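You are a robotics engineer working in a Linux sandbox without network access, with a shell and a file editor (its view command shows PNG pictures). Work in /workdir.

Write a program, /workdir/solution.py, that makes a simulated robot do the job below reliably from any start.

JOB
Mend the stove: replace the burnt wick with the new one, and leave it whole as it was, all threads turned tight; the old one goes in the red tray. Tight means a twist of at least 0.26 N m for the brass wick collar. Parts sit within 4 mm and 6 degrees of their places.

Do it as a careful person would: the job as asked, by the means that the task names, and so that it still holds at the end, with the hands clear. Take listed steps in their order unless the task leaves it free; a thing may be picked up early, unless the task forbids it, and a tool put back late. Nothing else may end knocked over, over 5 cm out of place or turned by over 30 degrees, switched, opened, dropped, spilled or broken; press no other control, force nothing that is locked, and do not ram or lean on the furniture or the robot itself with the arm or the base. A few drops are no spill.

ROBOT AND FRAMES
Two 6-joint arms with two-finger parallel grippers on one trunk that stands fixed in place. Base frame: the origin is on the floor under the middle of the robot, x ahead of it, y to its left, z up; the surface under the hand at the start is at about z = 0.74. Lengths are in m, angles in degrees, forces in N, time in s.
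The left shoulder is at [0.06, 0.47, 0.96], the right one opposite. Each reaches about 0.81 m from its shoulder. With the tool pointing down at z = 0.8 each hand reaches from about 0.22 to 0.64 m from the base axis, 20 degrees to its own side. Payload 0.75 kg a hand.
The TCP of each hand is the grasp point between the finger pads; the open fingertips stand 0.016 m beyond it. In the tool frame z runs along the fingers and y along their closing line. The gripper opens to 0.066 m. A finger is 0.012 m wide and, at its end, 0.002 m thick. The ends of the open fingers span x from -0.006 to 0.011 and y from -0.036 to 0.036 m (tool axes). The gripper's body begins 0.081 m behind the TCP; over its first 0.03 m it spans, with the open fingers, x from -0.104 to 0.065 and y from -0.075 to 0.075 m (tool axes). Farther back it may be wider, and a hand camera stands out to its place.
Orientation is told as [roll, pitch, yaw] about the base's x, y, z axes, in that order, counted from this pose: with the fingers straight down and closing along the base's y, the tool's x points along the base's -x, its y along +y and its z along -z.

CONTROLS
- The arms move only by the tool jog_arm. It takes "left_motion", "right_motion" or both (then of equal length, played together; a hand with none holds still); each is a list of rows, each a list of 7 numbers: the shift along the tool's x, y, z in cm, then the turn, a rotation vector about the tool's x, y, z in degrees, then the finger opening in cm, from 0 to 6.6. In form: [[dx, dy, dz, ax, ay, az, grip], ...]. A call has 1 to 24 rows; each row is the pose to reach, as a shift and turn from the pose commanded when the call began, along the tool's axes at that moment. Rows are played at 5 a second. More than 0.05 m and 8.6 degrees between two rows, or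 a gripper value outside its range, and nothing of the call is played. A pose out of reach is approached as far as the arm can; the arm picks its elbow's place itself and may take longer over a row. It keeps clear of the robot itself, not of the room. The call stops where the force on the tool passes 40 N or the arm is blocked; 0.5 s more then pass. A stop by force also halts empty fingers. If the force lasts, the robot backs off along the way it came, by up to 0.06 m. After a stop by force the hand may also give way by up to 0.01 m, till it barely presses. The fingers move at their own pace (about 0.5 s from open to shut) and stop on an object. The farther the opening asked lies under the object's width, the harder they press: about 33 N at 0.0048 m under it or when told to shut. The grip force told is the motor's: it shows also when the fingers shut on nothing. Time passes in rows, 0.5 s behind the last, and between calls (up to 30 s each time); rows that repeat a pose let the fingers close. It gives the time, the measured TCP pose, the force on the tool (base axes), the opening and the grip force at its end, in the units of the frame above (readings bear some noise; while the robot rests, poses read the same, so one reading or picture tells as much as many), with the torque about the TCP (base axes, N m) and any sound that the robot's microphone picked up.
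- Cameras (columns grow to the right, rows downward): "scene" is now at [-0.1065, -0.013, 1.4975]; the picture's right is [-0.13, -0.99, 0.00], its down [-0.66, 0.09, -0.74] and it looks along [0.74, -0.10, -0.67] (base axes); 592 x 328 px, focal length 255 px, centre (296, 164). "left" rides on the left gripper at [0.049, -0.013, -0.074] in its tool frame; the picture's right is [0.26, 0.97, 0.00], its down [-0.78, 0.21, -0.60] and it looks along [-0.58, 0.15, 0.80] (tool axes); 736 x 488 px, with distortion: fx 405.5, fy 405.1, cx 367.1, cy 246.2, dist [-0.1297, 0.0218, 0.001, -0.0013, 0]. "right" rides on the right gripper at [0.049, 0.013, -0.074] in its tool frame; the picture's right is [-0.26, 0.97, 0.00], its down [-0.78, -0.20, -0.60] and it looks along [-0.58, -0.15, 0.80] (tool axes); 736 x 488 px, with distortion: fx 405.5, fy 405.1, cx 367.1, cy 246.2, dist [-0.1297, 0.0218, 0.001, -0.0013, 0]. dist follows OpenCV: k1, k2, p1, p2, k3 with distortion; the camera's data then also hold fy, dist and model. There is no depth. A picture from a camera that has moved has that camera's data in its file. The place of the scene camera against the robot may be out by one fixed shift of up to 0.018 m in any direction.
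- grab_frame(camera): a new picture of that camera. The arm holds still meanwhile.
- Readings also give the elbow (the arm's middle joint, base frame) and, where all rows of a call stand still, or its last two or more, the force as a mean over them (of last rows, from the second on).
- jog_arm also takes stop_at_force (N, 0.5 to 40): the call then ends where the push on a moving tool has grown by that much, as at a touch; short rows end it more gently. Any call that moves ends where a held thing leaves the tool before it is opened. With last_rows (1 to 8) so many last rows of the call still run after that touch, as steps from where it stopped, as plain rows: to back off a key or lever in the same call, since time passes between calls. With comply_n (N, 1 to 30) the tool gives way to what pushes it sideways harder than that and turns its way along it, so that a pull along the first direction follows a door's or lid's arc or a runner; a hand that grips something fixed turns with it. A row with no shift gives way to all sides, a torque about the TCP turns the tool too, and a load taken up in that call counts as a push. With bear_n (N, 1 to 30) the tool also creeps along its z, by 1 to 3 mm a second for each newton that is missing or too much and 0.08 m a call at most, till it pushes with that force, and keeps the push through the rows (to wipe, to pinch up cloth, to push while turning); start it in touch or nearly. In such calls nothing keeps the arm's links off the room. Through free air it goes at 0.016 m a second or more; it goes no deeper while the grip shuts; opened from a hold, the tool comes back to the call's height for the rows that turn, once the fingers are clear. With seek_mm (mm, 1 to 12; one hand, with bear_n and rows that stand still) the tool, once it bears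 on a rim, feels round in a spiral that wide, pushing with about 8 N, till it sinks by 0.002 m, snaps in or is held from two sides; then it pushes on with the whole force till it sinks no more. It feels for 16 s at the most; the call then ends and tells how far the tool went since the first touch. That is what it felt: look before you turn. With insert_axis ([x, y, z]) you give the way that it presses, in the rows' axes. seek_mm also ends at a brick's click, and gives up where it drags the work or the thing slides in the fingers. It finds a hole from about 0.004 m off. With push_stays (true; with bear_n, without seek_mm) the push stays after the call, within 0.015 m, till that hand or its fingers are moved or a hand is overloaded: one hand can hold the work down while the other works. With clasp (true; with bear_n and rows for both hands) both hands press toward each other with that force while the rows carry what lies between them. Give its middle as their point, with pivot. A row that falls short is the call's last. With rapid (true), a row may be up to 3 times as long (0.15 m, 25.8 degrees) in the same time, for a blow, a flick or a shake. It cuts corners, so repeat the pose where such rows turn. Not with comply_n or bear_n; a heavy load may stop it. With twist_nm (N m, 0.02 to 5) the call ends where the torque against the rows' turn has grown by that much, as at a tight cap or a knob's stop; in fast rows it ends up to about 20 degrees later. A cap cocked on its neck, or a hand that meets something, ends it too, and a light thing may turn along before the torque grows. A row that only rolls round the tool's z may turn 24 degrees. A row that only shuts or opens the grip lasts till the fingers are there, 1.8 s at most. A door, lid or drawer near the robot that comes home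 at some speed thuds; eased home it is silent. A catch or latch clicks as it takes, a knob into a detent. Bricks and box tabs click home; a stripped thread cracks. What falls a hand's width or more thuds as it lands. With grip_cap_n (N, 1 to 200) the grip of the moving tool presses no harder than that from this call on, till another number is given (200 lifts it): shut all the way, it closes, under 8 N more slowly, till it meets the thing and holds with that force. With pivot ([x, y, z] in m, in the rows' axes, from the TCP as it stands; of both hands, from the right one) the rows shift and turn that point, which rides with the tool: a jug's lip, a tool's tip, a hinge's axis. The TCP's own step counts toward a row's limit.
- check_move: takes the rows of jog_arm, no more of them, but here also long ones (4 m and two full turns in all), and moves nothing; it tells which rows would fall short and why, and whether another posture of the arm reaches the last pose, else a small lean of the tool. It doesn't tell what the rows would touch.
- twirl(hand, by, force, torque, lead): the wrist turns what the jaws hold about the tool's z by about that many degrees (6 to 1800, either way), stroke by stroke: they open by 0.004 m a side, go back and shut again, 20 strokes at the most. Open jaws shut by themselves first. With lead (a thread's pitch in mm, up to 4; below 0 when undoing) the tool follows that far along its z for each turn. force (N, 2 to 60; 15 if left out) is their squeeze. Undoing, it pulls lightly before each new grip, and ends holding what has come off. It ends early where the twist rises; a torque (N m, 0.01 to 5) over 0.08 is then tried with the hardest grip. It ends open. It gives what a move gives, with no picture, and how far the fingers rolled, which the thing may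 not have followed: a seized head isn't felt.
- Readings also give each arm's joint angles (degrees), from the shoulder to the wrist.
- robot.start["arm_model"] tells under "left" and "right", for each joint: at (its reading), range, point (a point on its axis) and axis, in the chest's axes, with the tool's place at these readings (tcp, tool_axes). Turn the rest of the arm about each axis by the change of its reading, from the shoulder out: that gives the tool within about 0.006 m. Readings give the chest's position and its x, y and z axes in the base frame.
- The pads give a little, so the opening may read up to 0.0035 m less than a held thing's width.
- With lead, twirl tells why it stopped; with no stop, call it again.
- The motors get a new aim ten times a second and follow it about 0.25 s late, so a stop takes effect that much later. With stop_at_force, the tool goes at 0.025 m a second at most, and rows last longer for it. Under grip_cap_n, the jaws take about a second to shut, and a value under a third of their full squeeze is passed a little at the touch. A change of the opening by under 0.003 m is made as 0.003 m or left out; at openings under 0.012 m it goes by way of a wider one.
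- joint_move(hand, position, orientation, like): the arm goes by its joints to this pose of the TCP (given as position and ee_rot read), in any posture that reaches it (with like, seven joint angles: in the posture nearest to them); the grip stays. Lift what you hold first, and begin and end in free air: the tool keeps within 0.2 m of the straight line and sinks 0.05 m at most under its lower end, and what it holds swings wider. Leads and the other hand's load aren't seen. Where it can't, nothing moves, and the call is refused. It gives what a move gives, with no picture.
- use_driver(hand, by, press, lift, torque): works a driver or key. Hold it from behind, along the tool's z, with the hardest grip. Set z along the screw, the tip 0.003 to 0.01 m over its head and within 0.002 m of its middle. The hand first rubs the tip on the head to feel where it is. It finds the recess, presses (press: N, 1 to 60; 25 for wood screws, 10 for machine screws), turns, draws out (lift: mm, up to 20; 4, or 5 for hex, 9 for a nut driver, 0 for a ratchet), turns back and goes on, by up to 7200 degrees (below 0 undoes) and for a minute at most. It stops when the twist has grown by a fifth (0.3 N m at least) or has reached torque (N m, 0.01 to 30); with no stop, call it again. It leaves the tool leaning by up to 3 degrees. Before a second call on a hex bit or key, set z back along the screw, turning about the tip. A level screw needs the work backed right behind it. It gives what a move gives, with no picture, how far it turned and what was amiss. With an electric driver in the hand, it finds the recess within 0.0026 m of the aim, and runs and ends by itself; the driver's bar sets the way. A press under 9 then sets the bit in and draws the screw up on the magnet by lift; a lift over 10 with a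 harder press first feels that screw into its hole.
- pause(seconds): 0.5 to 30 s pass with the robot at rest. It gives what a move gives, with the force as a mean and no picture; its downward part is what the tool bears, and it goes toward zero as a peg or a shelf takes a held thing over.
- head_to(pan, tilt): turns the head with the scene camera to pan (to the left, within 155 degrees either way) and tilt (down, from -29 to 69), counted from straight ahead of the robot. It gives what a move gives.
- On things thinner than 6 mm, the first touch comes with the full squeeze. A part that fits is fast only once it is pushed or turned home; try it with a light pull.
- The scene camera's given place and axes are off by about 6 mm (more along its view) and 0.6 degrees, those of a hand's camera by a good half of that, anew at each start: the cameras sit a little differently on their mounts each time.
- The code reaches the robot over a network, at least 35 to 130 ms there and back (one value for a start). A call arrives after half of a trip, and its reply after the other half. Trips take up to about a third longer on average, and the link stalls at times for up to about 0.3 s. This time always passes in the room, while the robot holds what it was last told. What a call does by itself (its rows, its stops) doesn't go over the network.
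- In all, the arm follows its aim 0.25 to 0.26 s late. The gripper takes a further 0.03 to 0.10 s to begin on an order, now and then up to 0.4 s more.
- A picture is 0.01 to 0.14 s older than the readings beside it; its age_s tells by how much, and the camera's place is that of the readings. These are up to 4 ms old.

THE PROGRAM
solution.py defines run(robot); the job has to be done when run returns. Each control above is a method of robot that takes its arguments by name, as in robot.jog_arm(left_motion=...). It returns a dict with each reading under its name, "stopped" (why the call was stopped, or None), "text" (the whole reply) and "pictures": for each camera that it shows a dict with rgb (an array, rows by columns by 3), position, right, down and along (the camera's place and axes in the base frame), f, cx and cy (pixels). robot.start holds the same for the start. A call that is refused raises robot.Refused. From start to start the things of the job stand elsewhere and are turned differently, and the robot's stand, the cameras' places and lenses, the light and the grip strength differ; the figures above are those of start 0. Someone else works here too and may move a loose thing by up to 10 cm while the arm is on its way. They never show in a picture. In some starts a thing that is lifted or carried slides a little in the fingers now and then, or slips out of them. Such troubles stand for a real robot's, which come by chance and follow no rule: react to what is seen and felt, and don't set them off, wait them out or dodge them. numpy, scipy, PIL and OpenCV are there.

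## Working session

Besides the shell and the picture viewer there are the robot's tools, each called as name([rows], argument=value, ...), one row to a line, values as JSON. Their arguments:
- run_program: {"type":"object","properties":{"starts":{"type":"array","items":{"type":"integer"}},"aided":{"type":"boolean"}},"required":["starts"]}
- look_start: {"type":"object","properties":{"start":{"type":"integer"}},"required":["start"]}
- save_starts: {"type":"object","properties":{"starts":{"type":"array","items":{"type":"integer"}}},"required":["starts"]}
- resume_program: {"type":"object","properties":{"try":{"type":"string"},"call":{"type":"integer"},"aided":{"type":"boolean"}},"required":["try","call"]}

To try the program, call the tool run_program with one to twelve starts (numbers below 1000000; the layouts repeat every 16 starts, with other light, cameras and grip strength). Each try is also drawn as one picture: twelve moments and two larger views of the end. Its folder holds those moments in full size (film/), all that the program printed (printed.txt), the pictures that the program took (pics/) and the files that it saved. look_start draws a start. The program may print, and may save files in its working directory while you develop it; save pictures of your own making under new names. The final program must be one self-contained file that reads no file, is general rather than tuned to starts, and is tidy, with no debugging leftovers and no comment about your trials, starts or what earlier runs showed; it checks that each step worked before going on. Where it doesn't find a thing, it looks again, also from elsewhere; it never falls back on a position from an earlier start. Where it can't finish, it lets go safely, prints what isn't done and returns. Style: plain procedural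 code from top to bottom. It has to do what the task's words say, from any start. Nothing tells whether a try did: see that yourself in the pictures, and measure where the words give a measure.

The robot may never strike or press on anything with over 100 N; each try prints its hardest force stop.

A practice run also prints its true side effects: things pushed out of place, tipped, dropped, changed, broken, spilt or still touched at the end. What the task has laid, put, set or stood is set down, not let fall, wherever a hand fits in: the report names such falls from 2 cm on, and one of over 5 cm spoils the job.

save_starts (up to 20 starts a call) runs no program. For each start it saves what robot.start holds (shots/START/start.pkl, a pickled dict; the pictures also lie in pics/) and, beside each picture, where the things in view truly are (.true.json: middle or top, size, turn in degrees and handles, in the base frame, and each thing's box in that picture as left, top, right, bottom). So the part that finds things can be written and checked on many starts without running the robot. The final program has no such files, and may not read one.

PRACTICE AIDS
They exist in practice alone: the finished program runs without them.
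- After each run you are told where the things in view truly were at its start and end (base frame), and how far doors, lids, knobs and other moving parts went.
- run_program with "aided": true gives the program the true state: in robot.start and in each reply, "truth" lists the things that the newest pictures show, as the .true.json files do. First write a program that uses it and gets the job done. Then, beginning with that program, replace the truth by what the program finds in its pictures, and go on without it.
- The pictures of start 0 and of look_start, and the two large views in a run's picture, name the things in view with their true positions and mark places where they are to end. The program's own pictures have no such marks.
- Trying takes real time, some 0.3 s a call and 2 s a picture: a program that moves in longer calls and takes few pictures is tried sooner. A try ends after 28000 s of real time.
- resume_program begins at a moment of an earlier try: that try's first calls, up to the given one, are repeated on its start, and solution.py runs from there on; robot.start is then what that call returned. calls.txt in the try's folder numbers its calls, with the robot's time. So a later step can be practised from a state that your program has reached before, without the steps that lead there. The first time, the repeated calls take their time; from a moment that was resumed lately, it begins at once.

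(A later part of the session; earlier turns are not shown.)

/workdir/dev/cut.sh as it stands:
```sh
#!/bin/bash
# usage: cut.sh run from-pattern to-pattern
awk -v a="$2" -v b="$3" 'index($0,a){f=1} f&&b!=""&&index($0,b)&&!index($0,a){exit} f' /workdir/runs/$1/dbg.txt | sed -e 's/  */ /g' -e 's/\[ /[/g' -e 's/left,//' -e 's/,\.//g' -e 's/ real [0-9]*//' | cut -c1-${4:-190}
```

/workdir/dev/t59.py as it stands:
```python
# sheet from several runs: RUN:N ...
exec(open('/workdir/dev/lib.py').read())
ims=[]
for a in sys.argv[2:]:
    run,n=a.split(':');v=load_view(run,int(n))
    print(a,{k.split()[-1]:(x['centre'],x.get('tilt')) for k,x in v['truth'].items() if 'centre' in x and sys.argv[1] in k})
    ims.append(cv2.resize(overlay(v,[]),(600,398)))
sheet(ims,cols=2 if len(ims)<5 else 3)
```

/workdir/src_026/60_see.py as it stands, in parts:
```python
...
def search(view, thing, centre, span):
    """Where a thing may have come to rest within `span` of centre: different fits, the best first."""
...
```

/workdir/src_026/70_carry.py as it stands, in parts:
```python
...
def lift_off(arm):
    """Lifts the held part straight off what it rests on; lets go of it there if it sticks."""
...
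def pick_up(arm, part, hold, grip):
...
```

```bash
cd /workdir && cat dev/t61.py dev/t62.py
```

```text
# list searches for fallen parts with hand cameras
import glob,re,pickle,os
TN={'burnt wick':'burnt wick','new wick':'new wick','wick collar':'collar','flame spreader':'spreader','burner cone':'cone','chimney':'chimney','top plate':'top plate','pan rest':'pan rest'}
out=[]
for f in sorted(glob.glob('/workdir/runs/02[0-9]_*/dbg.txt')+glob.glob('/workdir/runs/01[89]_*/dbg.txt')):
    run=f.split('/')[-2];L=open(f).read().split('\n');ep=0
    for i,l in enumerate(L):
        if re.match(r'\s*find\(',l): ep=i
        m=re.match(r'\s*search\(\.,([a-z ]+),\.,([\d.]+)\)',l)
        if m and m.group(1) in TN and ep:
            j=next(j for j in range(i,0,-1) if re.match(r'\s*look \d+',L[j]));n,h=L[j].split()[1:3]
            if h=='scene': continue
            n2=None
            for k in range(i+1,min(i+5,len(L))):
                if 'look_again' in L[k]: n2=int(L[k-1].split()[1])
            if os.path.exists(f'/workdir/runs/{run}/v/{int(n):03d}.pkl'): out.append((run,ep,m.group(1),int(n),n2,float(m.group(2))))
pickle.dump(out,open('/workdir/dev/searches.pkl','wb'))
from itertools import groupby
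for k,g in groupby(out,lambda x:x[:3]):
    g=list(g);d=pickle.load(open(f'/workdir/runs/{k[0]}/v/{g[0][3]:03d}.pkl','rb'))
    t=[(x['centre'],x.get('tilt')) for n,x in d['truth'].items() if TN[k[2]] in n and 'centre' in x and 'goal' not in n]
    print(k[0],k[2],[(x[3],x[4]) for x in g][:4],len(g),t[:1])
# offline eval of search (stage 1) on saved views;  args: half(0/1) [filter]
exec(open('/workdir/dev/lib.py').read())
TN={'burnt wick':'burnt wick','new wick':'new wick','wick collar':'collar','flame spreader':'spreader','burner cone':'cone','chimney':'chimney','top plate':'top plate','pan rest':'pan rest'}
S=pickle.load(open('/workdir/dev/searches.pkl','rb'))
from itertools import groupby
cases=[]
for k,g in groupby(S,lambda x:x[:3]):
    g=list(g)
    if k[0]<'021' : continue
    cases+=[(x,i) for i,x in enumerate(g)]
def setup(x,i):
    run,ep,name,n,n2,span=x
    v=load_view(run,n);th=next(t for t in world.things if t.name==name)
    t=[(np.array(y['centre']),y.get('tilt')) for m,y in v['truth'].items() if TN[name] in m and 'centre' in y and 'goal' not in m]
    if not t or not th.fallen: return None
    eye,ax=v['pose'][:3,3],v['pose'][:3,2]
    place=middle_of(th);place[2]=max(place[2],world.table+th.height/2)
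    if norm(np.cross(place-eye,ax))>0.02: place=eye+ax*(world.table+th.height/2-eye[2])/ax[2]
    still_standing(v,world.tank,0.006)
    return v,th,place,span,t[0]
def err(th,fr,t): return norm(apply(fr,(0,0,th.height/2))-t[0])*1000,tilt_of(fr)-t[1]
if __name__=='__main__':
  for j,(x,i) in enumerate(cases):
    if j%2!=int(sys.argv[1]) and sys.argv[1]!='2' or (len(sys.argv)>2 and not any(a in f'{x[0]}:{x[3]}' for a in sys.argv[2:])): continue
    s=setup(x,i)
    if not s: continue
    v,th,place,span,t=s
    if not in_picture(v,project(v,apply(inv(v['pose']),t[0])),0): continue
    if norm((t[0]-place)[:2])>span+0.03: continue
    t0=time.time();R=search(v,th,place,span)
    E=[err(th,r['frame'],t) for r in R]
    rank=next((k for k,e in enumerate(E) if e[0]<16 and abs(e[1])<13),None)
    print(f"{x[0]}:{x[3]} {th.name[-8:]} tilt {t[1]} d {norm((t[0]-place)[:2])*100:.0f} rank {rank} {time.time()-t0:.0f}s ",' | '.join(f"{r['share']:.2f}/{r['likeness']:.2f}/{r['count']:.0f} {e[0]:.0f},{e[1]:.0f}" for r,e in list(zip(R,E))[:max(2,(rank or 0)+1)]),flush=True)
    if x[4]:
        d=pickle.load(open(f'/workdir/runs/{x[0]}/v/{x[4]:03d}.pkl','rb'));v2=prepare(d['pic']);v2.update(pose=d['pose'],cover=d['cover'])
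        F=[triangulate(th,r['frame'],v,v2) for r in R]
        F.sort(key=lambda f:-sum(f[1]))
        print(f"{x[0]}:{x[3]}   TRI",' | '.join('%.2f %.2f e %.0f,%.0f'%(*f[1],*err(th,f[0],t)) for f in F[:4]),flush=True)
```

```bash
cd /workdir && export OMP_NUM_THREADS=1 OPENBLAS_NUM_THREADS=1 && python dev/t59.py zzz 026_start33:41 026_start100:69 026_start101:33 026_start101:34 026_start105:86 026_start105:87 >/dev/null; dev/cut.sh 026_start100 'DROP burner cone at' 'look 69' 170 | head -30; grep -n "DROP" runs/026_start100/dbg.txt;  sed -n 540,672p runs/026_start100/dbg.txt | grep -v "settle\|move(" | sed -e 's/  */ /g' | cut -c1-200 | head -70
```

```text
 DROP burner cone at [425. 497. 741.] tcp [0.4273, 0.5033, 0.8405]
 move(.,{'step': 0.007}) -> forced drop calls 3 p=[426.9 499.5 838.9] err=[0. 0. 0.] 0.0deg F=[0.3, -0.5, -0.6] Tz=0.02 gap=56.7 q6=2.4
 move(.,{'step': 0.003}) -> calls 1 p=[427.4 498.2 839.4] err=[-0.6 0. 0.2] 0.1deg F=[-0.7, -0.1, 0.1] Tz=-0.02 gap=56.7 q6=1.9
 settle(0.004) -> calls 0 p=[427.4 498.2 839.4] err=[-0.6 0. 0.2] 0.1deg F=[-0.7, -0.1, 0.1] Tz=-0.02 gap=56.7 q6=1.9
 set_down(tank) [call 387 t 848]
 travel(.) -> calls 1 p=[550.7 297.3 977.6] err=[-0.2 -0.4 -1.5] 0.3deg F=[0.7, -0.7, -1.2] Tz=-0.04 gap=56.7 q6=5.9
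 look 68 left call 389
 observe_held(.,left) -> False at [548.5 295.7 899.5] tilt 0.7 last sh 0.16 n 21 moved [-5. 2.9 -3.4] [2.8 0.2 -1. ] at [548.5 295.7 899.5] tilt 0.7 yaw -261.3 truth d=[2
 observe(.,tank) -> None 
 lower(.,0.02) [call 389 t 852]
 # 390 jog_arm stopped: stopped in row 8 (left hand): the held thing left the tool; the commanded pose is now the measured one {}
 !! move(.) the burner cone slipped out of the fingers
 find(burner cone) [call 391 t 857]
 inspect(burner cone,0.16,0.32) [call 391 t 857]
 travel(.) -> calls 1 p=[407.6 305.6 1058.1] err=[-1.4 1. -2.1] 0.8deg F=[-1.9, 0.7, -1.0] Tz=-0.01 gap=66.1 q6=10.4
86:  DROP top plate at [548. 296. 923.] tcp [0.5807, 0.5895, 0.8184]
673:  DROP burner cone at [425. 497. 741.] tcp [0.4273, 0.5033, 0.8405]
 set_fingers(left,0.0,200.0) -> calls 1 p=[550.2 297.4 853.2] err=[-0.1 -0.4 -0. ] 0.2deg F=[-0.8, 0.4, 0.6] Tz=0.03 gap=46.9 q6=159.9
 collar_height() -> 6.65
 press(left,5.0) -> calls 1 p=[550.2 297.2 852.9] err=[-0.1 -0.5 -0.3] 0.2deg F=[1.1, 0.9, 3.6] Tz=-0.02 gap=46.9 q6=159.9
 roll(left,-320.0,{'step': 14, 'twist_nm': 0.15}) -> calls 2 p=[549.8 296.9 851.4] err=[-0.5 -0.8 -1.8] 0.5deg F=[-0.6, 0.1, -0.7] Tz=0.08 gap=46.9 q6=-159.4
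 grip_collar(left,160.0) [call 298 t 672 real 986]
 let_go(left) [call 298 t 672 real 986]
 press(left,0.0) -> calls 1 p=[550.2 297.1 851.3] err=[ 0.4 0.3 -0.1] 0.2deg F=[-8.8, 3.2, 3.2] Tz=0.02 gap=46.9 q6=-159.4
 set_fingers(left,6.4) -> calls 1 p=[552.2 296.7 851.3] err=[ 2.4 -0.2 -0.1] 0.4deg F=[-4.3, 2.1, 0.9] Tz=0.05 gap=64.0 q6=-159.1
 roll(left,319.3889) -> calls 1 p=[552.8 296.5 850.5] err=[ 3. -0.5 -0.9] 0.3deg F=[-2.6, 1.7, 0.6] Tz=-0.05 gap=64.0 q6=159.8
 look 59 left call 302
 observe(.,tank,.,.,.) -> True sh 0.49 n 300 moved [ 1.2 -1.1 0.7] [-0.2 -0.6 0.6] at [552.6 296.9 741.3] tilt 0.7 yaw -261.5 truth d=[ 13. -4. -26.] tilt 0 yaw -91.0
 observe(.,tank,.,.,.) -> True sh 0.51 n 167 moved [-1.4 1.2 0.7] [ 0.1 -0.3 0. ] at [551.3 298.1 741.2] tilt 0.4 yaw -261.5 truth d=[ 12. -3. -26.] tilt 0 yaw -91.0
 observe(.,wick collar,0.002,.) -> True sh 0.79 n 227 moved [ 0.1 -0.1 0. ] [-0.2 -0.1 -0. ] at [551. 296.5 809.6] tilt 0.4 yaw -176.2 truth d=[ 1. -3. 2.] tilt 0 yaw -9.0
 set_fingers(left,0.0,200.0) -> calls 1 p=[549.8 298. 850.3] err=[-0.9 0.1 -1.3] 0.2deg F=[-0.1, -0.7, -0.3] Tz=0.02 gap=46.5 q6=160.0
 collar_height() -> 5.04
 press(left,5.0) -> calls 1 p=[549.6 297.9 850.2] err=[-1.1 0.1 -1.4] 0.3deg F=[-2.6, 0.2, 1.4] Tz=0.03 gap=46.5 q6=160.0
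 roll(left,-320.0,{'step': 14, 'twist_nm': 0.15}) -> calls 2 p=[548.2 296.3 848.7] err=[-2.5 -1.4 -2.9] 0.5deg F=[1.5, -1.2, 4.1] Tz=0.1 gap=46.5 q6=-159.6
 grip_collar(left,160.0) [call 310 t 696 real 1024]
 let_go(left) [call 310 t 696 real 1024]
 press(left,0.0) -> calls 1 p=[548.3 296.3 848.4] err=[ 0.1 -0. -0.2] 0.2deg F=[-9.6, 3.7, 2.5] Tz=0.04 gap=46.5 q6=-159.6
 set_fingers(left,6.4) -> calls 1 p=[551. 296.1 848.5] err=[ 2.7 -0.2 -0.2] 0.5deg F=[-2.2, 0.7, 0.7] Tz=0.02 gap=64.4 q6=-159.6
 roll(left,319.6138) -> calls 1 p=[550.5 295.5 847.8] err=[ 2.2 -0.9 -0.9] 0.3deg F=[-2.1, 0.3, 1.4] Tz=-0.04 gap=64.4 q6=159.9
 look 60 left call 314
 observe(.,tank,.,.,.) -> True sh 0.38 n 228 moved [-0. -1.8 0.5] [-0.5 -0.3 0.1] at [551.5 296.1 741. ] tilt 0.6 yaw -261.4 truth d=[ 13. -5. -26.] tilt 0 yaw -92.0
 observe(.,tank,.,.,.) -> True sh 0.48 n 160 moved [-1.8 0.9 1. ] [ 0.1 -0.3 0. ] at [549.9 297. 741.6] tilt 0.3 yaw -261.4 truth d=[ 12. -4. -26.] tilt 0 yaw -92.0
 observe(.,wick collar,0.002,.) -> True sh 0.79 n 205 moved [ 0.1 -0.1 0. ] [-0.1 -0.3 -0. ] at [549.3 295.7 807.8] tilt 0.3 yaw -135.9 truth d=[ 0. -3. 1.] tilt 0 yaw 31.0
 set_fingers(left,0.0,200.0) -> calls 1 p=[549.8 295.8 849. ] err=[ 0.5 -1. -0.9] 0.1deg F=[-2.4, 0.9, 0.5] Tz=0.03 gap=46.5 q6=160.0
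 collar_height() -> 3.26
 press(left,5.0) -> calls 1 p=[550. 295.8 849.1] err=[ 0.7 -1. -0.7] 0.1deg F=[2.5, -0.1, 4.3] Tz=-0.03 gap=46.5 q6=160.0
 roll(left,-320.0,{'step': 7, 'twist_nm': 0.15}) -> calls 3 p=[550.1 296.2 847.1] err=[ 0.8 -0.5 -2.7] 0.6deg F=[1.4, -0.1, 1.7] Tz=0.08 gap=46.5 q6=-159.5
 grip_collar(left,160.0) [call 323 t 730 real 1110]
 let_go(left) [call 323 t 730 real 1110]
 press(left,0.0) -> calls 1 p=[549.9 296.5 847.1] err=[-0.1 0.2 -0. ] 0.2deg F=[-8.8, 4.0, 1.6] Tz=-0.04 gap=46.5 q6=-159.6
 set_fingers(left,6.4) -> calls 1 p=[552.3 295.8 846.8] err=[ 2.2 -0.4 -0.3] 0.3deg F=[-5.1, 2.9, 0.5] Tz=0.03 gap=64.4 q6=-159.2
 roll(left,319.5151) -> calls 1 p=[552.8 295.4 846.4] err=[ 2.8 -0.9 -0.8] 0.4deg F=[-2.0, 0.8, -0.1] Tz=-0.08 gap=64.4 q6=159.9
 look 61 left call 327
 observe(.,tank,.,.,.) -> True sh 0.53 n 305 moved [ 0.2 -0.7 1.5] [ 0.3 -0.2 0.1] at [550.2 296.4 742.1] tilt 0.4 yaw -261.3 truth d=[ 12. -5. -25.] tilt 0 yaw -92.0
 observe(.,tank,.,.,.) -> True sh 0.48 n 158 moved [-0.4 0.7 0.9] [ 0.2 -0.3 0. ] at [550. 297.2 741.4] tilt 0.3 yaw -261.3 truth d=[ 12. -4. -26.] tilt 0 yaw -92.0
 observe(.,wick collar,0.002,.) -> True sh 0.82 n 195 moved [-0.2 0. -0.6] [-0.6 -0. -0. ] at [549.6 295.8 805.9] tilt 0.4 yaw -95.2 truth d=[ 0. -3. 1.] tilt 0 yaw 72.0
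 set_fingers(left,0.0,200.0) -> calls 1 p=[549. 297.3 846.8] err=[-0.5 0.4 -1.1] 0.3deg F=[-1.2, -0.4, -0.4] Tz=0.07 gap=46.9 q6=160.0
 collar_height() -> 1.35
 press(left,5.0) -> calls 1 p=[549. 297.2 846.7] err=[-0.5 0.3 -1.2] 0.3deg F=[3.4, -0.9, 4.0] Tz=-0.03 gap=46.9 q6=160.0
 # 336 jog_arm stopped: stopped in row 21 (left hand): the torque grew by the amount asked; the commanded pose is now the measured one {}
 roll(left,-320.0,{'step': 7, 'twist_nm': 0.15}) -> stopped in row 21 (l calls 1 p=[549.8 295.6 845.9] err=[0. 0. 0.] 0.0deg F=[-2.3, 1.1, -0.5] Tz=-0.13 gap=46.5 q6=29.9
tighten_collar(left,0.08) [call 336 t 758 real 1159]
 grip_collar(left,20.0) [call 336 t 758 real 1159]
 let_go(left) [call 336 t 758 real 1159]
 press(left,0.0) -> calls 1 p=[549.8 295.6 845.9] err=[0. 0. 0.] 0.0deg F=[-0.8, 1.1, -0.4] Tz=-0.17 gap=46.5 q6=29.9
 set_fingers(left,6.4) -> calls 1 p=[549.8 295.6 845.9] err=[0. 0. 0.] 0.0deg F=[-0.7, 0.2, -0.3] Tz=-0.01 gap=64.4 q6=29.9
 roll(left,-9.9042) -> calls 1 p=[549.1 295.8 845.9] err=[-0.7 0.3 0. ] 0.5deg F=[-0.6, 0.1, 0.5] Tz=0.01 gap=64.4 q6=20.4
 look 62 left call 340
 observe(.,tank,.,.,.) -> True sh 0.53 n 314 moved [-0.9 0.1 0.6] [ 0.2 -0.3 0.1] at [549.3 297.4 741.2] tilt 0.3 yaw -261.2 truth d=[ 12. -4. -26.] tilt 0 yaw -93.0
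 observe(.,tank,.,.,.) -> True sh 0.49 n 173 moved [-1.4 -0.9 1.6] [-0. -0. 0.5] at [547.9 296.4 742.2] tilt 0.1 yaw -260.7 truth d=[ 11. -5. -25.] tilt 0 yaw -93.0
 observe(.,wick collar,0.002,.) -> True sh 0.83 n 196 moved [-0.1 0.2 0.3] [ 0.4 0. -0. ] at [548.2 295.5 805. ] tilt 0.4 yaw -225.2 truth d=[ 0. -3. 2.] tilt 0 yaw -52.0
 set_fingers(left,0.0,200.0) -> calls 1 p=[546.3 295.5 847.5] err=[-1.5 -1. 0.5] 0.3deg F=[-3.7, 1.4, -0.3] Tz=0.06 gap=46.9 q6=20.3
 press(left,12.0) -> calls 1 p=[546.6 295.7 846.9] err=[-1.2 -0.8 -0.1] 0.3deg F=[-3.9, 0.8, 6.3] Tz=0.01 gap=46.9 q6=20.3
 roll(left,-2.0) -> calls 1 p=[547. 295.6 847. ] err=[-0.8 -0.9 0. ] 0.6deg F=[-0.8, -0.9, 9.0] Tz=0.19 gap=46.9 q6=18.7
 roll(left,-2.0) -> calls 1 p=[546.9 295.7 847. ] err=[-0.9 -0.8 -0. ] 0.4deg F=[-1.2, -0.5, 8.6] Tz=0.29 gap=46.9 q6=16.5
 roll(left,-2.0) -> calls 1 p=[546.7 295.7 846.9] err=[-1.1 -0.8 -0.1] 0.7deg F=[-2.4, 0.0, 8.2] Tz=0.33 gap=46.9 q6=14.8
 roll(left,-2.0) -> calls 1 p=[546.7 295.8 846.8] err=[-1.1 -0.7 -0.2] 1.1deg F=[-2.9, 0.9, 8.9] Tz=0.39 gap=46.9 q6=13.2
 roll(left,-2.0) -> calls 1 p=[546.6 295.9 846.7] err=[-1.2 -0.6 -0.3] 1.2deg F=[-1.9, 1.2, 9.4] Tz=0.5 gap=46.9 q6=11.3
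 roll(left,-2.0) -> calls 1 p=[546.6 296. 846.6] err=[-1.2 -0.5 -0.4] 1.2deg F=[-3.0, 0.3, 8.9] Tz=0.49 gap=46.9 q6=9.3
 roll(left,2.0) -> calls 1 p=[546.6 296.1 846.6] err=[-1.2 -0.4 -0.4] 0.7deg F=[-1.7, 1.2, 7.3] Tz=-0.26 gap=46.9 q6=9.6
 let_go(left) [call 353 t 781 real 1187]
 press(left,0.0) -> calls 1 p=[546.4 295.8 846.8] err=[-0.2 -0.3 0.3] 0.1deg F=[1.1, -1.4, 2.6] Tz=0.01 gap=46.9 q6=9.7
 set_fingers(left,6.4) -> calls 1 p=[546.5 295.7 846.6] err=[-0.1 -0.3 0. ] 0.1deg F=[2.0, -1.0, -0.3] Tz=-0.01 gap=64.0 q6=9.7
 look 63 left call 357
 observe(.,tank,.,.,.) -> True sh 0.53 n 280 moved [ 0.1 -0.6 2.5] [ 0.2 0.2 -0.5] at [547.9 296. 743. ] tilt 0.3 yaw -261.2 truth d=[ 11. -5. -24.] tilt 0 yaw -93.0
 observe(.,tank,.,.,.) -> True sh 0.54 n 189 moved [0.5 0.7 1.6] [-0.1 -0.1 -0. ] at [548.5 296.7 742.2] tilt 0.1 yaw -261.2 truth d=[ 11. -4. -25.] tilt 0 yaw -93.0
 observe(.,wick collar,0.002,.) -> True sh 0.91 n 168 moved [-0. -0.1 0.1] [-0.3 0.1 0. ] at [548.5 295.9 805.1] tilt 0.3 yaw -236.5 truth d=[ 1. -3. 2.] tilt 0 yaw -61.0
```

View /workdir/pics/m.png

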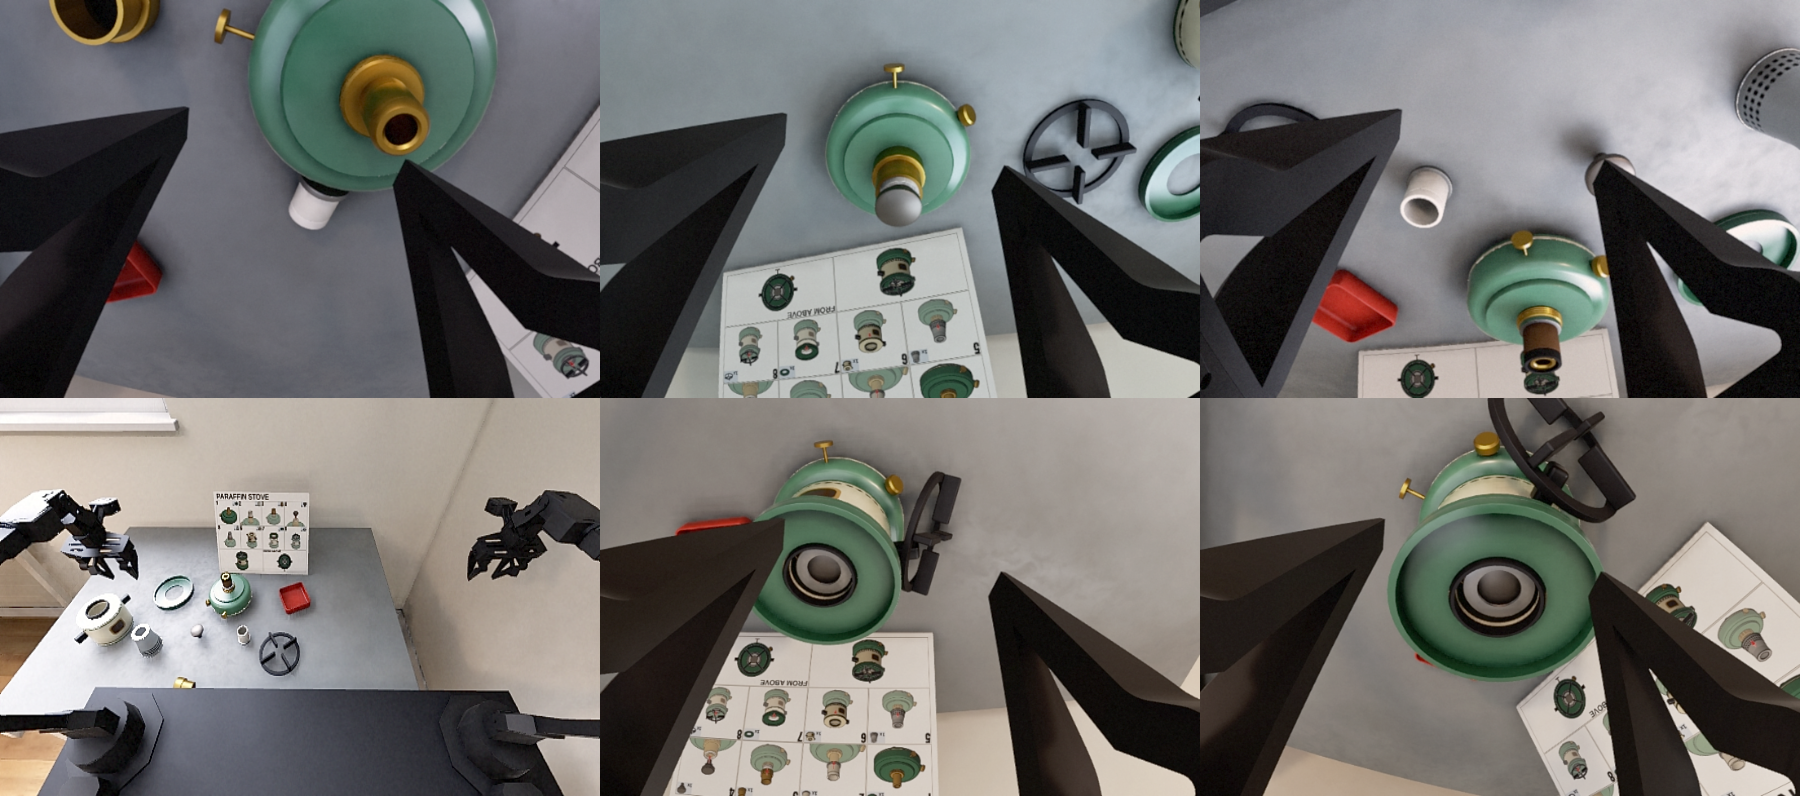

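```bash
cd /workdir && cat > dev/t71.py <<'E'
import glob,re
for f in sorted(glob.glob('/workdir/runs/0[12][0-9]_*/dbg.txt')):
    run=f.split('/')[-2];L=open(f).read().split('\n')
    for i,l in enumerate(L):
        if 'the held thing left the tool' in l:
            forced=any('DROP' in x for x in L[max(0,i-12):i+2])
            j=next((j for j in range(i,0,-1) if 'lift_off(' in L[j]),None)
            k=next((j for j in range(i,0,-1) if 'pick_up(' in L[j] or 'grip_collar' in L[j]),None)
            t=re.search(r't (\d+)',L[j]) if j else None
            nxt=next((x for x in L[i:i+8] if '!!' in x),'')
            row=re.search(r'row (\d+)',l).group(1)
            print(run,'forced' if forced else 'NAT','row',row,'lines since lift',i-j if j else None,re.sub(r' +',' ',nxt)[:90],t and t.group(0))
E
python dev/t71.py
```

```text
019_start12 NAT row 4 lines since lift 2  !! settle(left,0.005) the top plate slipped out of the fingers t 104
019_start15 NAT row 7 lines since lift 4  !! travel(left,.) the top plate slipped out of the fingers t 89
019_start2 NAT row 14 lines since lift 1  !! lift_off(left) the burner cone does not come up t 172
019_start9 NAT row 5 lines since lift 4  !! travel(left,.) the burner cone slipped out of the fingers t 852
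019_start9 NAT row 6 lines since lift 4  !! travel(left,.) the top plate slipped out of the fingers t 962
023_start12 NAT row 8 lines since lift 120  !! move(left,.,{'step': 0.004}) the wick collar slipped out of the fingers t 220
023_start15 NAT row 16 lines since lift 1  !! move(left,.,.,{'step': 0.007}) the chimney slipped out of the fingers t 136
023_start5 NAT row 8 lines since lift 4  !! travel(left,.) the burner cone slipped out of the fingers t 682
024_start19 NAT row 7 lines since lift 4  !! travel(left,.) the pan rest slipped out of the fingers t 857
024_start23 NAT row 10 lines since lift 4  !! travel(left,.) the pan rest slipped out of the fingers t 831
025_start29 NAT row 7 lines since lift 1  !! move(left,.,.,{'step': 0.007}) the pan rest slipped out of the fingers t 137
025_start30 NAT row 7 lines since lift 1  !! move(left,.,.,{'step': 0.007}) the top plate slipped out of the fingers t 876
025_start37 NAT row 11 lines since lift 4  !! travel(left,.) the pan rest slipped out of the fingers t 59
025_start38 NAT row 6 lines since lift 39  !! roll(left,302.1055,{'step': 15}) the wick collar slipped out of the fingers t 382
025_start38 NAT row 9 lines since lift 1  !! move(left,.,.,{'step': 0.007}) the top plate slipped out of the fingers t 962
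026_start100 forced row 8 lines since lift 11  !! move(left,.) the burner cone slipped out of the fingers t 838
026_start104 NAT row 7 lines since lift 1  !! move(left,.,.,{'step': 0.007}) the pan rest slipped out of the fingers t 65
026_start105 NAT row 13 lines since lift 4  !! travel(left,.) the top plate slipped out of the fingers t 1003
026_start35 NAT row 4 lines since lift 4  !! travel(left,.) the top plate slipped out of the fingers t 895
```

```bash
cd /workdir && export OMP_NUM_THREADS=1 OPENBLAS_NUM_THREADS=1 && ls runs/026_start101/ runs/026_start101/film | head -40; python - <<'E'
import cv2,glob,numpy as np
a=cv2.imread(sorted(glob.glob('runs/026_start101/film/*'))[-1]);b=cv2.imread(sorted(glob.glob('runs/026_start100/film/*'))[-1])
print(a.shape)
cv2.imwrite('pics/m.png',np.hstack([a,b]))
E
dev/cut.sh 026_start100 'look 83' '' 200 | grep -v "settle\|move(" | head -60
```

```text
runs/026_start101/:
calls.txt
dbg.txt
film
film.png
pics
printed.txt
s
solution.py
v

runs/026_start101/film:
00_0s.png
01_33s.png
02_68s.png
03_92s.png
04_118s.png
05_151s.png
06_220s.png
07_276s.png
08_341s.png
09_422s.png
10_557s.png
11_652s.png
(400, 640, 3)
 look 83 left call 426
 observe(.,tank) -> True sh 0.60 n 247 moved [-1.1 1.1 1.3] [0.2 0.2 -0. ] at [548.1 296.3 741.9] tilt 0.3 yaw -261.2 truth d=[11. -5. -26.] tilt 0 yaw -93.0
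 search(.,burner cone,0.16) -> []
 inspect(burner cone,0.16,0.34) -> False
 inspect(burner cone,0.16,0.34) [call 426 t 968]
 travel(.) -> calls 1 p=[436.8 154.8 980. ] err=[0.2 -0.5 -3.1] 0.2deg F=[1.9, -2.4, 0.4] Tz=-0.04 gap=66.1 q6=9.8
 look 84 left call 428
 observe(.,tank) -> True sh 0.57 n 224 moved [0.6 2.4 0.4] [0.3 -0. 0. ] at [549.9 297.7 741. ] tilt 0.3 yaw -261.1 truth d=[13. -4. -27.] tilt 0 yaw -93.0
 search(.,burner cone,0.16) -> ['sh 0.35 li 0.48 n 25 [600. -31. 792.] tilt 135 yaw -178']
 travel(.) -> calls 1 p=[595.9 158.9 851.2] err=[-0.8 2. -1.6] 0.5deg F=[-3.1, 1.7, 0.0] Tz=0.06 gap=66.1 q6=-74.0
 look 85 left call 430
 triangulate(burner cone) -> sh 0.27 0.13 [633. -52. 757.] tilt 135
 inspect(burner cone,0.16,0.34) -> False
 inspect(burner cone,0.16,0.34) [call 430 t 990]
 travel(.) -> calls 1 p=[435.2 438.7 980.8] err=[0.3 -1.1 -2.2] 0.4deg F=[1.1, 0.8, 0.4] Tz=-0.03 gap=66.1 q6=10.8
 look 86 left call 432
 observe(.,tank) -> True sh 0.49 n 88 moved [-1.4 0.1 0.4] [-0.1 0.2 -0. ] at [547.7 295.2 741. ] tilt 0.2 yaw -261.2 truth d=[11. -6. -27.] tilt 0 yaw -93.0
 search(.,burner cone,0.16) -> ['sh 0.53 li 0.40 n 18 [615. 587. 746.] tilt 61 yaw 60']
 travel(.) -> calls 1 p=[541.5 648.8 901.9] err=[-1. 0.1 -0.9] 0.3deg F=[-3.7, -1.8, -1.0] Tz=0.03 gap=66.1 q6=-52.1
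 look 87 left call 434
 triangulate(burner cone) -> sh 0.36 0.00 [635. 609. 774.] tilt 62
 inspect(burner cone,0.16,0.34) -> False
 inspect(burner cone,0.16,0.34) [call 434 t 1006]
 travel(.) -> calls 1 p=[204.9 335.7 983.3] err=[1.4 0.3 0.2] 0.2deg F=[1.2, -0.5, 0.4] Tz=-0.01 gap=66.1 q6=17.4
 look 88 left call 436
 observe(.,tank) -> True sh 0.54 n 172 moved [2.1 1. -0.5] [0. 0.1 0.1] at [551.3 296.1 740.1] tilt 0.1 yaw -261.1 truth d=[14. -5. -27.] tilt 0 yaw -93.0
 search(.,burner cone,0.16) -> []
 inspect(burner cone,0.16,0.34) -> False
 inspect(burner cone,0.16,0.34) [call 436 t 1012]
 travel(.) -> calls 1 p=[226. 194.3 981.3] err=[-0.7 0.6 -1.7] 0.3deg F=[-0.3, 0.5, -0.4] Tz=-0.01 gap=66.1 q6=13.2
 look 89 left call 438
 observe(.,tank) -> True sh 0.62 n 71 moved [1.7 1.5 0.5] [0.1 0.1 0. ] at [550.9 296.7 741.1] tilt 0.1 yaw -261.2 truth d=[14. -4. -26.] tilt 0 yaw -93.0
 search(.,burner cone,0.16) -> []
 inspect(burner cone,0.16,0.34) -> False
 inspect(burner cone,0.16,0.34) [call 438 t 1022]
 travel(.) -> calls 1 p=[205.9 436.7 982.8] err=[-0.1 0.2 -0.3] 0.4deg F=[1.0, 0.3, -0.2] Tz=0.0 gap=66.1 q6=20.2
 look 90 left call 440
 observe(.,tank) -> True sh 0.45 n 47 moved [0.1 -0.7 -0.4] [-0.1 0. -0. ] at [549.3 294.3 740.2] tilt 0.1 yaw -261.2 truth d=[12. -7. -27.] tilt 0 yaw -93.0
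 search(.,burner cone,0.16) -> ['sh 0.38 li 0.40 n 14 [571. 502. 755.] tilt 55 yaw 176', 'sh 0.35 li 0.36 n 15 [577. 502. 741.] tilt 50 yaw -152']
 travel(.) -> calls 1 p=[444.2 553.5 911.9] err=[-3.1 -0. -3.4] 0.7deg F=[-2.0, -0.9, -1.5] Tz=0.04 gap=66.1 q6=-54.2
 look 91 left call 442
 triangulate(burner cone) -> sh 0.34 0.22 [542. 506. 771.] tilt 54
 triangulate(burner cone) -> sh 0.30 0.00 [546. 495. 768.] tilt 50
 inspect(burner cone,0.16,0.34) -> False
 inspect(burner cone,0.16,0.34) [call 442 t 1042]
 travel(.) -> calls 1 p=[360.7 500.3 1050.1] err=[0.5 0.3 0.1] 0.5deg F=[1.0, 0.6, -0.5] Tz=-0.05 gap=66.1 q6=-2.7
 travel(right) -> calls 1 p=[432.2 -145.2 981.7] err=[-0.5 1.3 -1.5] 0.3deg F=[1.4, 1.1, 0.5] Tz=-0.01 gap=66.1 q6=4.6
 look 92 right call 445
 observe(.,tank) -> None 
 search(.,burner cone,0.16) -> ['sh 0.63 li 0.43 n 42 [573. -24. 817.] tilt 117 yaw 96', 'sh 0.55 li 0.45 n 22 [567. -28. 817.] tilt 101 yaw 86']
 travel(right) -> calls 1 p=[432.8 -6.4 891.4] err=[-2.3 -0.3 0.9] 0.4deg F=[-4.2, -6.2, -1.4] Tz=0.06 gap=66.1 q6=70.3
 look 93 right call 447
 triangulate(burner cone) -> sh 0.24 0.20 [581. -54. 789.] tilt 113
 triangulate(burner cone) -> sh 0.44 0.17 [571. -67. 801.] tilt 103
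 inspect(burner cone,0.16,0.34) -> False
 inspect(burner cone,0.16,0.34) [call 447 t 1061]
 travel(right) -> calls 1 p=[359.8 -499.8 1050.9] err=[-0.2 0.2 0.9] 0.1deg F=[0.3, -0.3, 0.6] Tz=0.02 gap=66.1 q6=-5.4
 travel(.) -> calls 1 p=[457. 583.1 980.5] err=[-1.9 -0.4 -2.6] 0.5deg F=[0.2, -0.9, -1.4] Tz=0.02 gap=66.1 q6=9.7
 look 94 left call 450
 observe(.,tank) -> None 
```

View /workdir/runs/026_start101/film.png

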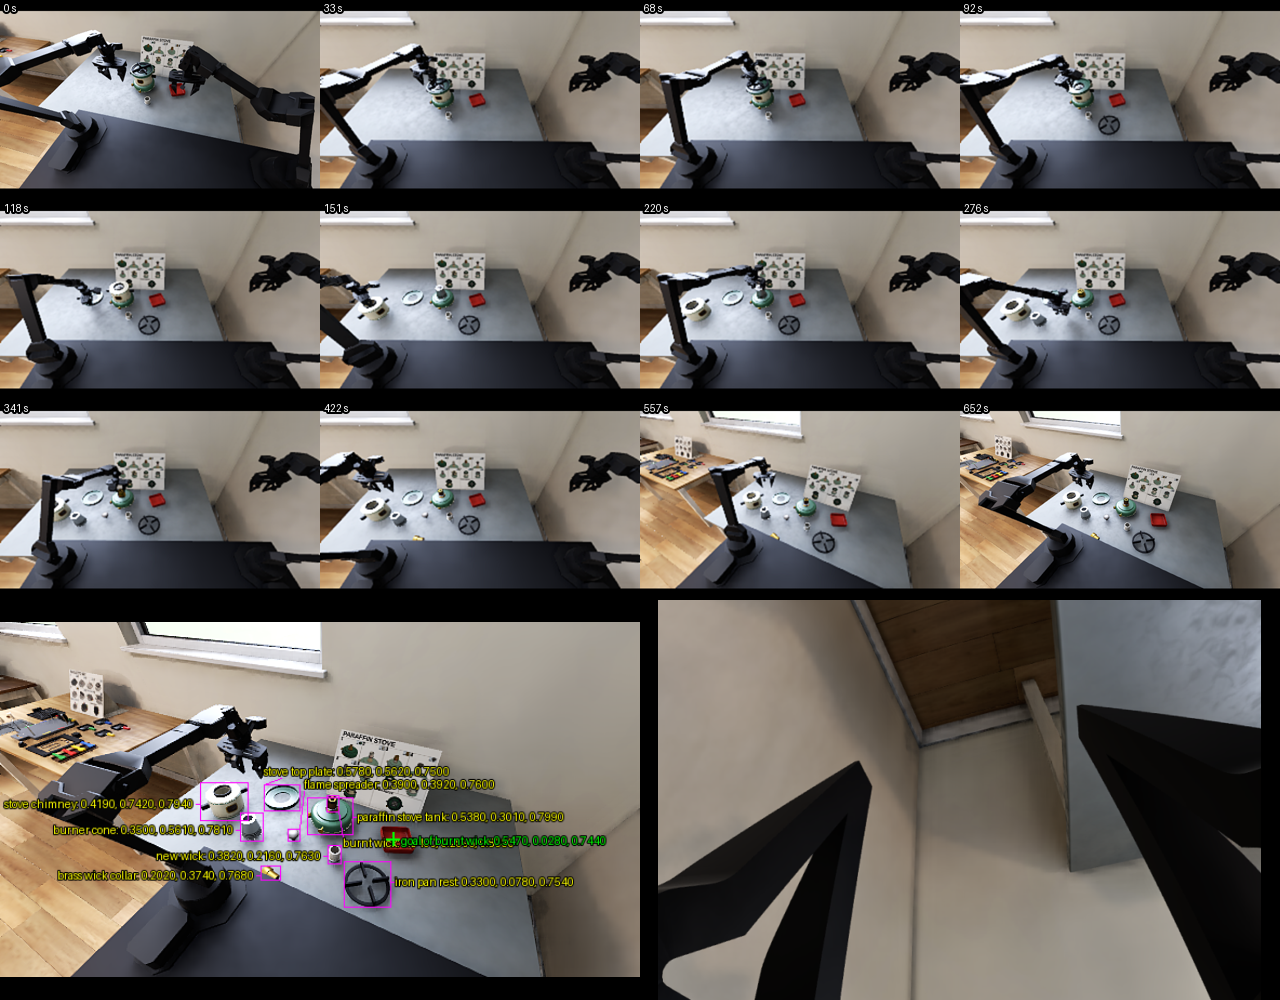

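```bash
cd /workdir && tail -42 runs/026_start101/dbg.txt | sed -e 's/  */ /g' | cut -c1-220; echo; dev/cut.sh 026_start100 'look 94' '' 200 | grep -v "settle\|move(" | grep "note_found\|choose_pick\|!!\|set_fingers\|triangulate\|pick_up" | head -40
```

```text
 solve_calibration(right,.,.,1.0) -> miss 0.58 off [ 0.19 0.26 0.31 -0.04 -0.96 -2.95] shift [ 3.4 -0.2 4.8] stove [552.8 305.2 741.4] [ 0. 0. -0.2] mount [-0.1 0.1 0.5] [-0.3 -0.1 -0.1]
 travel(right,.) -> calls 1 p=[ 206.3 -313.7 964.1] err=[ 1.4 0.1 -0.6] 0.2deg F=[1.4, 1.5, 0.4] Tz=0.05 gap=66.1 q6=15.4
 look 53 right call 228
 observe(.,tank,.,.,.) -> False sh 0.34 n 11 moved [-2. 3.5 0.2] [0. 0. 0.] at [552.8 305.2 741.4] tilt 0.0 yaw -90.2 truth d=[ 15. 4. -26.] tilt 0 yaw -91.0
 search(.,wick collar,.,0.16) -> ['sh 0.46 li 0.43 n 53 [ 306. -441. 772.] tilt 102 yaw -90', 'sh 0.39 li 0.43 n 33 [ 343. -441. 772.] tilt 102 yaw -89']
 travel(right,.) -> calls 1 p=[ 246. -329.3 904.7] err=[ 1.9 -1.2 1.8] 0.4deg F=[0.6, 0.0, 0.9] Tz=0.02 gap=66.1 q6=78.5
 look 54 right call 230
 triangulate(wick collar,.,.,.) -> sh 0.47 0.11 [ 305. -418. 768.] tilt 101
 triangulate(wick collar,.,.,.) -> sh 0.00 0.17 [ 345. -416. 763.] tilt 109
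 inspect(wick collar,.,0.16,0.34) -> False
 inspect(wick collar,.,0.16,0.34) [call 230 t 601 real 999]
 travel(right,.) -> calls 1 p=[ 357.4 -498.5 1048.8] err=[-2.6 1.6 -1.1] 0.4deg F=[-3.1, 0.5, -2.4] Tz=-0.04 gap=66.1 q6=-3.8
 travel(left,.) -> calls 1 p=[298.8 736.3 957.2] err=[ 2.1 0. -1.1] 0.8deg F=[0.9, 0.3, 0.0] Tz=0.04 gap=66.1 q6=9.2
 look 55 left call 233
 observe(.,tank,.,.,.) -> None 
 search(.,wick collar,.,0.16) -> []
 inspect(wick collar,.,0.16,0.34) -> False
 inspect(wick collar,.,0.16,0.34) [call 233 t 609 real 1018]
 travel(left,.) -> calls 1 p=[ 359.2 500.4 1051.4] err=[-0.8 0.5 1.5] 0.7deg F=[1.5, 1.3, 1.2] Tz=0.03 gap=66.1 q6=-3.3
 travel(right,.) -> calls 1 p=[ 426.7 -278.7 961.2] err=[-0.8 -1.1 -3.5] 0.5deg F=[-2.4, -1.6, -1.4] Tz=-0.01 gap=66.1 q6=9.1
 look 56 right call 236
 observe(.,tank,.,.,.) -> None 
 search(.,wick collar,.,0.16) -> []
 inspect(wick collar,.,0.16,0.34) -> False
 inspect(wick collar,.,0.16,0.34) [call 236 t 623 real 1043]
 travel(right,.) -> calls 1 p=[ 360.9 -498.9 1048.8] err=[ 0.9 1.2 -1.1] 0.3deg F=[1.2, -0.6, -0.5] Tz=0.03 gap=66.1 q6=-3.7
 travel(left,.) -> calls 1 p=[491. 755.2 961. ] err=[ 1.2 -2.6 2.7] 1.0deg F=[0.7, -0.1, 1.1] Tz=-0.01 gap=66.1 q6=6.9
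 look 57 left call 239
 observe(.,tank,.,.,.) -> None 
 search(.,wick collar,.,0.16) -> ['sh 0.74 li 0.48 n 34 [429. 746. 853.] tilt 16 yaw -118', 'sh 0.66 li 0.41 n 24 [424. 730. 851.] tilt 16 yaw -146', 'sh 0.61 li 0.46 n 20 [428. 752. 835.] tilt 20 yaw -119']
 travel(left,.) -> calls 1 p=[ 333.4 741.5 1006.6] err=[2.7 0.6 0.1] 0.6deg F=[1.7, 3.1, 0.3] Tz=-0.04 gap=66.1 q6=-55.5
 look 58 left call 241
 triangulate(wick collar,.,.,.) -> sh 0.74 0.05 [433. 740. 878.] tilt 16
 triangulate(wick collar,.,.,.) -> sh 0.65 0.05 [430. 735. 876.] tilt 16
 triangulate(wick collar,.,.,.) -> sh 0.47 0.06 [433. 744. 861.] tilt 18
 triangulate(wick collar,.,.,.) -> sh 0.45 0.06 [431. 738. 871.] tilt 174
 triangulate(wick collar,.,.,.) -> sh 0.35 0.00 [422. 738. 857.] tilt 146
 triangulate(wick collar,.,.,.) -> sh 0.35 0.00 [432. 745. 860.] tilt 153
 inspect(wick collar,.,0.16,0.34) -> False
 !! find(wick collar) the wick collar is nowhere to be found
travel(left,.) -> calls 1 p=[ 359.9 499.7 1053.1] err=[-0.1 -0.2 3.2] 0.8deg F=[0.6, -1.4, 0.7] Tz=0.01 gap=66.1 q6=-3.8
END calls 242 t 652.2 real 1091 cpu 173

 triangulate(burner cone) -> sh 0.44 0.00 [399. 700. 856.] tilt 122
 triangulate(burner cone) -> sh 0.00 0.14 [549. -73. 800.] tilt 113
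 triangulate(burner cone) -> sh 0.35 0.06 [401. 696. 884.] tilt 77
 triangulate(burner cone) -> sh 0.54 0.00 [593. -118. 807.] tilt 54
 triangulate(burner cone) -> sh 0.47 0.00 [557. -130. 820.] tilt 154
 triangulate(burner cone) -> sh 0.37 0.00 [555. -131. 818.] tilt 45
 triangulate(burner cone) -> sh 0.19 0.35 [629. 735. 776.] tilt 117
 triangulate(burner cone) -> sh 0.68 0.40 [401. 698. 835.] tilt 32
 triangulate(burner cone) -> sh 0.30 0.29 [405. 700. 852.] tilt 123
 triangulate(burner cone) -> sh 0.29 0.41 [396. 702. 834.] tilt 27
 triangulate(burner cone) -> sh 0.34 0.25 [407. 700. 834.] tilt 136
 triangulate(burner cone) -> sh 0.33 0.33 [418. 695. 831.] tilt 127
 note_found(burner cone) -> fallen True on None truth d=[193. 150. 61.] tilt 98 yaw -6.0
 choose_pick(burner cone,tank) -> left top lean 15 world lean 17 q [-41. 9. 121. 15. 34. 143.] cpu 223
 pick_up(burner cone,hold) [call 480 t 1188]
 set_fingers(0.0,20.0) -> calls 1 p=[391.6 697.1 864.2] err=[0.5 -0. 0.8] 0.2deg F=[0.6, -0.3, 0.1] Tz=0.0 gap=0.0 q6=146.6
 set_fingers(6.6) -> calls 1 p=[392.2 696.9 864.4] err=[1.1 -0.2 1. ] 0.3deg F=[-0.5, 1.3, 2.2] Tz=-0.03 gap=66.1 q6=146.9
 !! pick_up(burner cone,hold) the fingers did not close on the burner cone as they should
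 choose_pick(burner cone,tank) -> left top lean 15 world lean 16 q [-39. 11. 118. 13. 36. 146.] cpu 224
 pick_up(burner cone,hold) [call 492 t 1217]
 set_fingers(0.0,20.0) -> calls 1 p=[390.9 699.1 863.6] err=[-0.1 0.5 0.4] 0.3deg F=[-0.1, 0.3, 1.0] Tz=-0.02 gap=0.0 q6=146.4
 set_fingers(6.6) -> calls 1 p=[391.6 698.7 864.6] err=[0.7 0. 1.4] 0.4deg F=[-0.9, -0.7, 3.7] Tz=-0.04 gap=65.5 q6=146.7
 !! pick_up(burner cone,hold) the fingers did not close on the burner cone as they should
 choose_pick(burner cone,tank) -> left top lean 15 world lean 17 q [-40. 11. 119. 14. 34. 147.] cpu 225
 pick_up(burner cone,hold) [call 501 t 1235]
 set_fingers(0.0,20.0) -> calls 1 p=[388.3 696.4 863.5] err=[-0.9 0. 0.9] 0.3deg F=[-2.1, -0.8, 1.1] Tz=0.01 gap=0.0 q6=145.9
 set_fingers(6.6) -> calls 1 p=[388.9 696.8 863.4] err=[-0.3 0.3 0.7] 0.2deg F=[0.5, 0.3, 0.6] Tz=0.04 gap=61.6 q6=145.8
 !! pick_up(burner cone,hold) the fingers did not close on the burner cone as they should
 choose_pick(burner cone,tank) -> left top lean 15 world lean 17 q [-40. 10. 119. 14. 34. 145.] cpu 225
 pick_up(burner cone,hold) [call 516 t 1269]
 set_fingers(0.0,20.0) -> calls 1 p=[383.9 695.9 859.3] err=[-0.2 0.2 -2.5] 0.4deg F=[0.4, -0.2, 2.2] Tz=-0.05 gap=0.0 q6=148.3
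 set_fingers(6.6) -> calls 1 p=[383.5 696.4 859.2] err=[-0.6 0.7 -2.5] 0.2deg F=[0.7, -1.2, 4.6] Tz=0.07 gap=55.3 q6=148.2
 !! pick_up(burner cone,hold) the fingers did not close on the burner cone as they should
 choose_pick(burner cone,tank) -> left top lean 15 world lean 45 q [-48. 7. 137. 99. 22. -121.] cpu 226
 pick_up(burner cone,hold) [call 530 t 1301]
 !! pick_up(burner cone,hold) the burner cone is not where it should be
 triangulate(burner cone) -> sh 0.43 0.16 [461. 715. 872.] tilt 92
 triangulate(burner cone) -> sh 0.38 0.00 [427. 685. 843.] tilt 173
 triangulate(burner cone) -> sh 0.00 0.00 [560. 513. 781.] tilt 5
 triangulate(burner cone) -> sh 0.30 0.13 [551. 290. 858.] tilt 12
```

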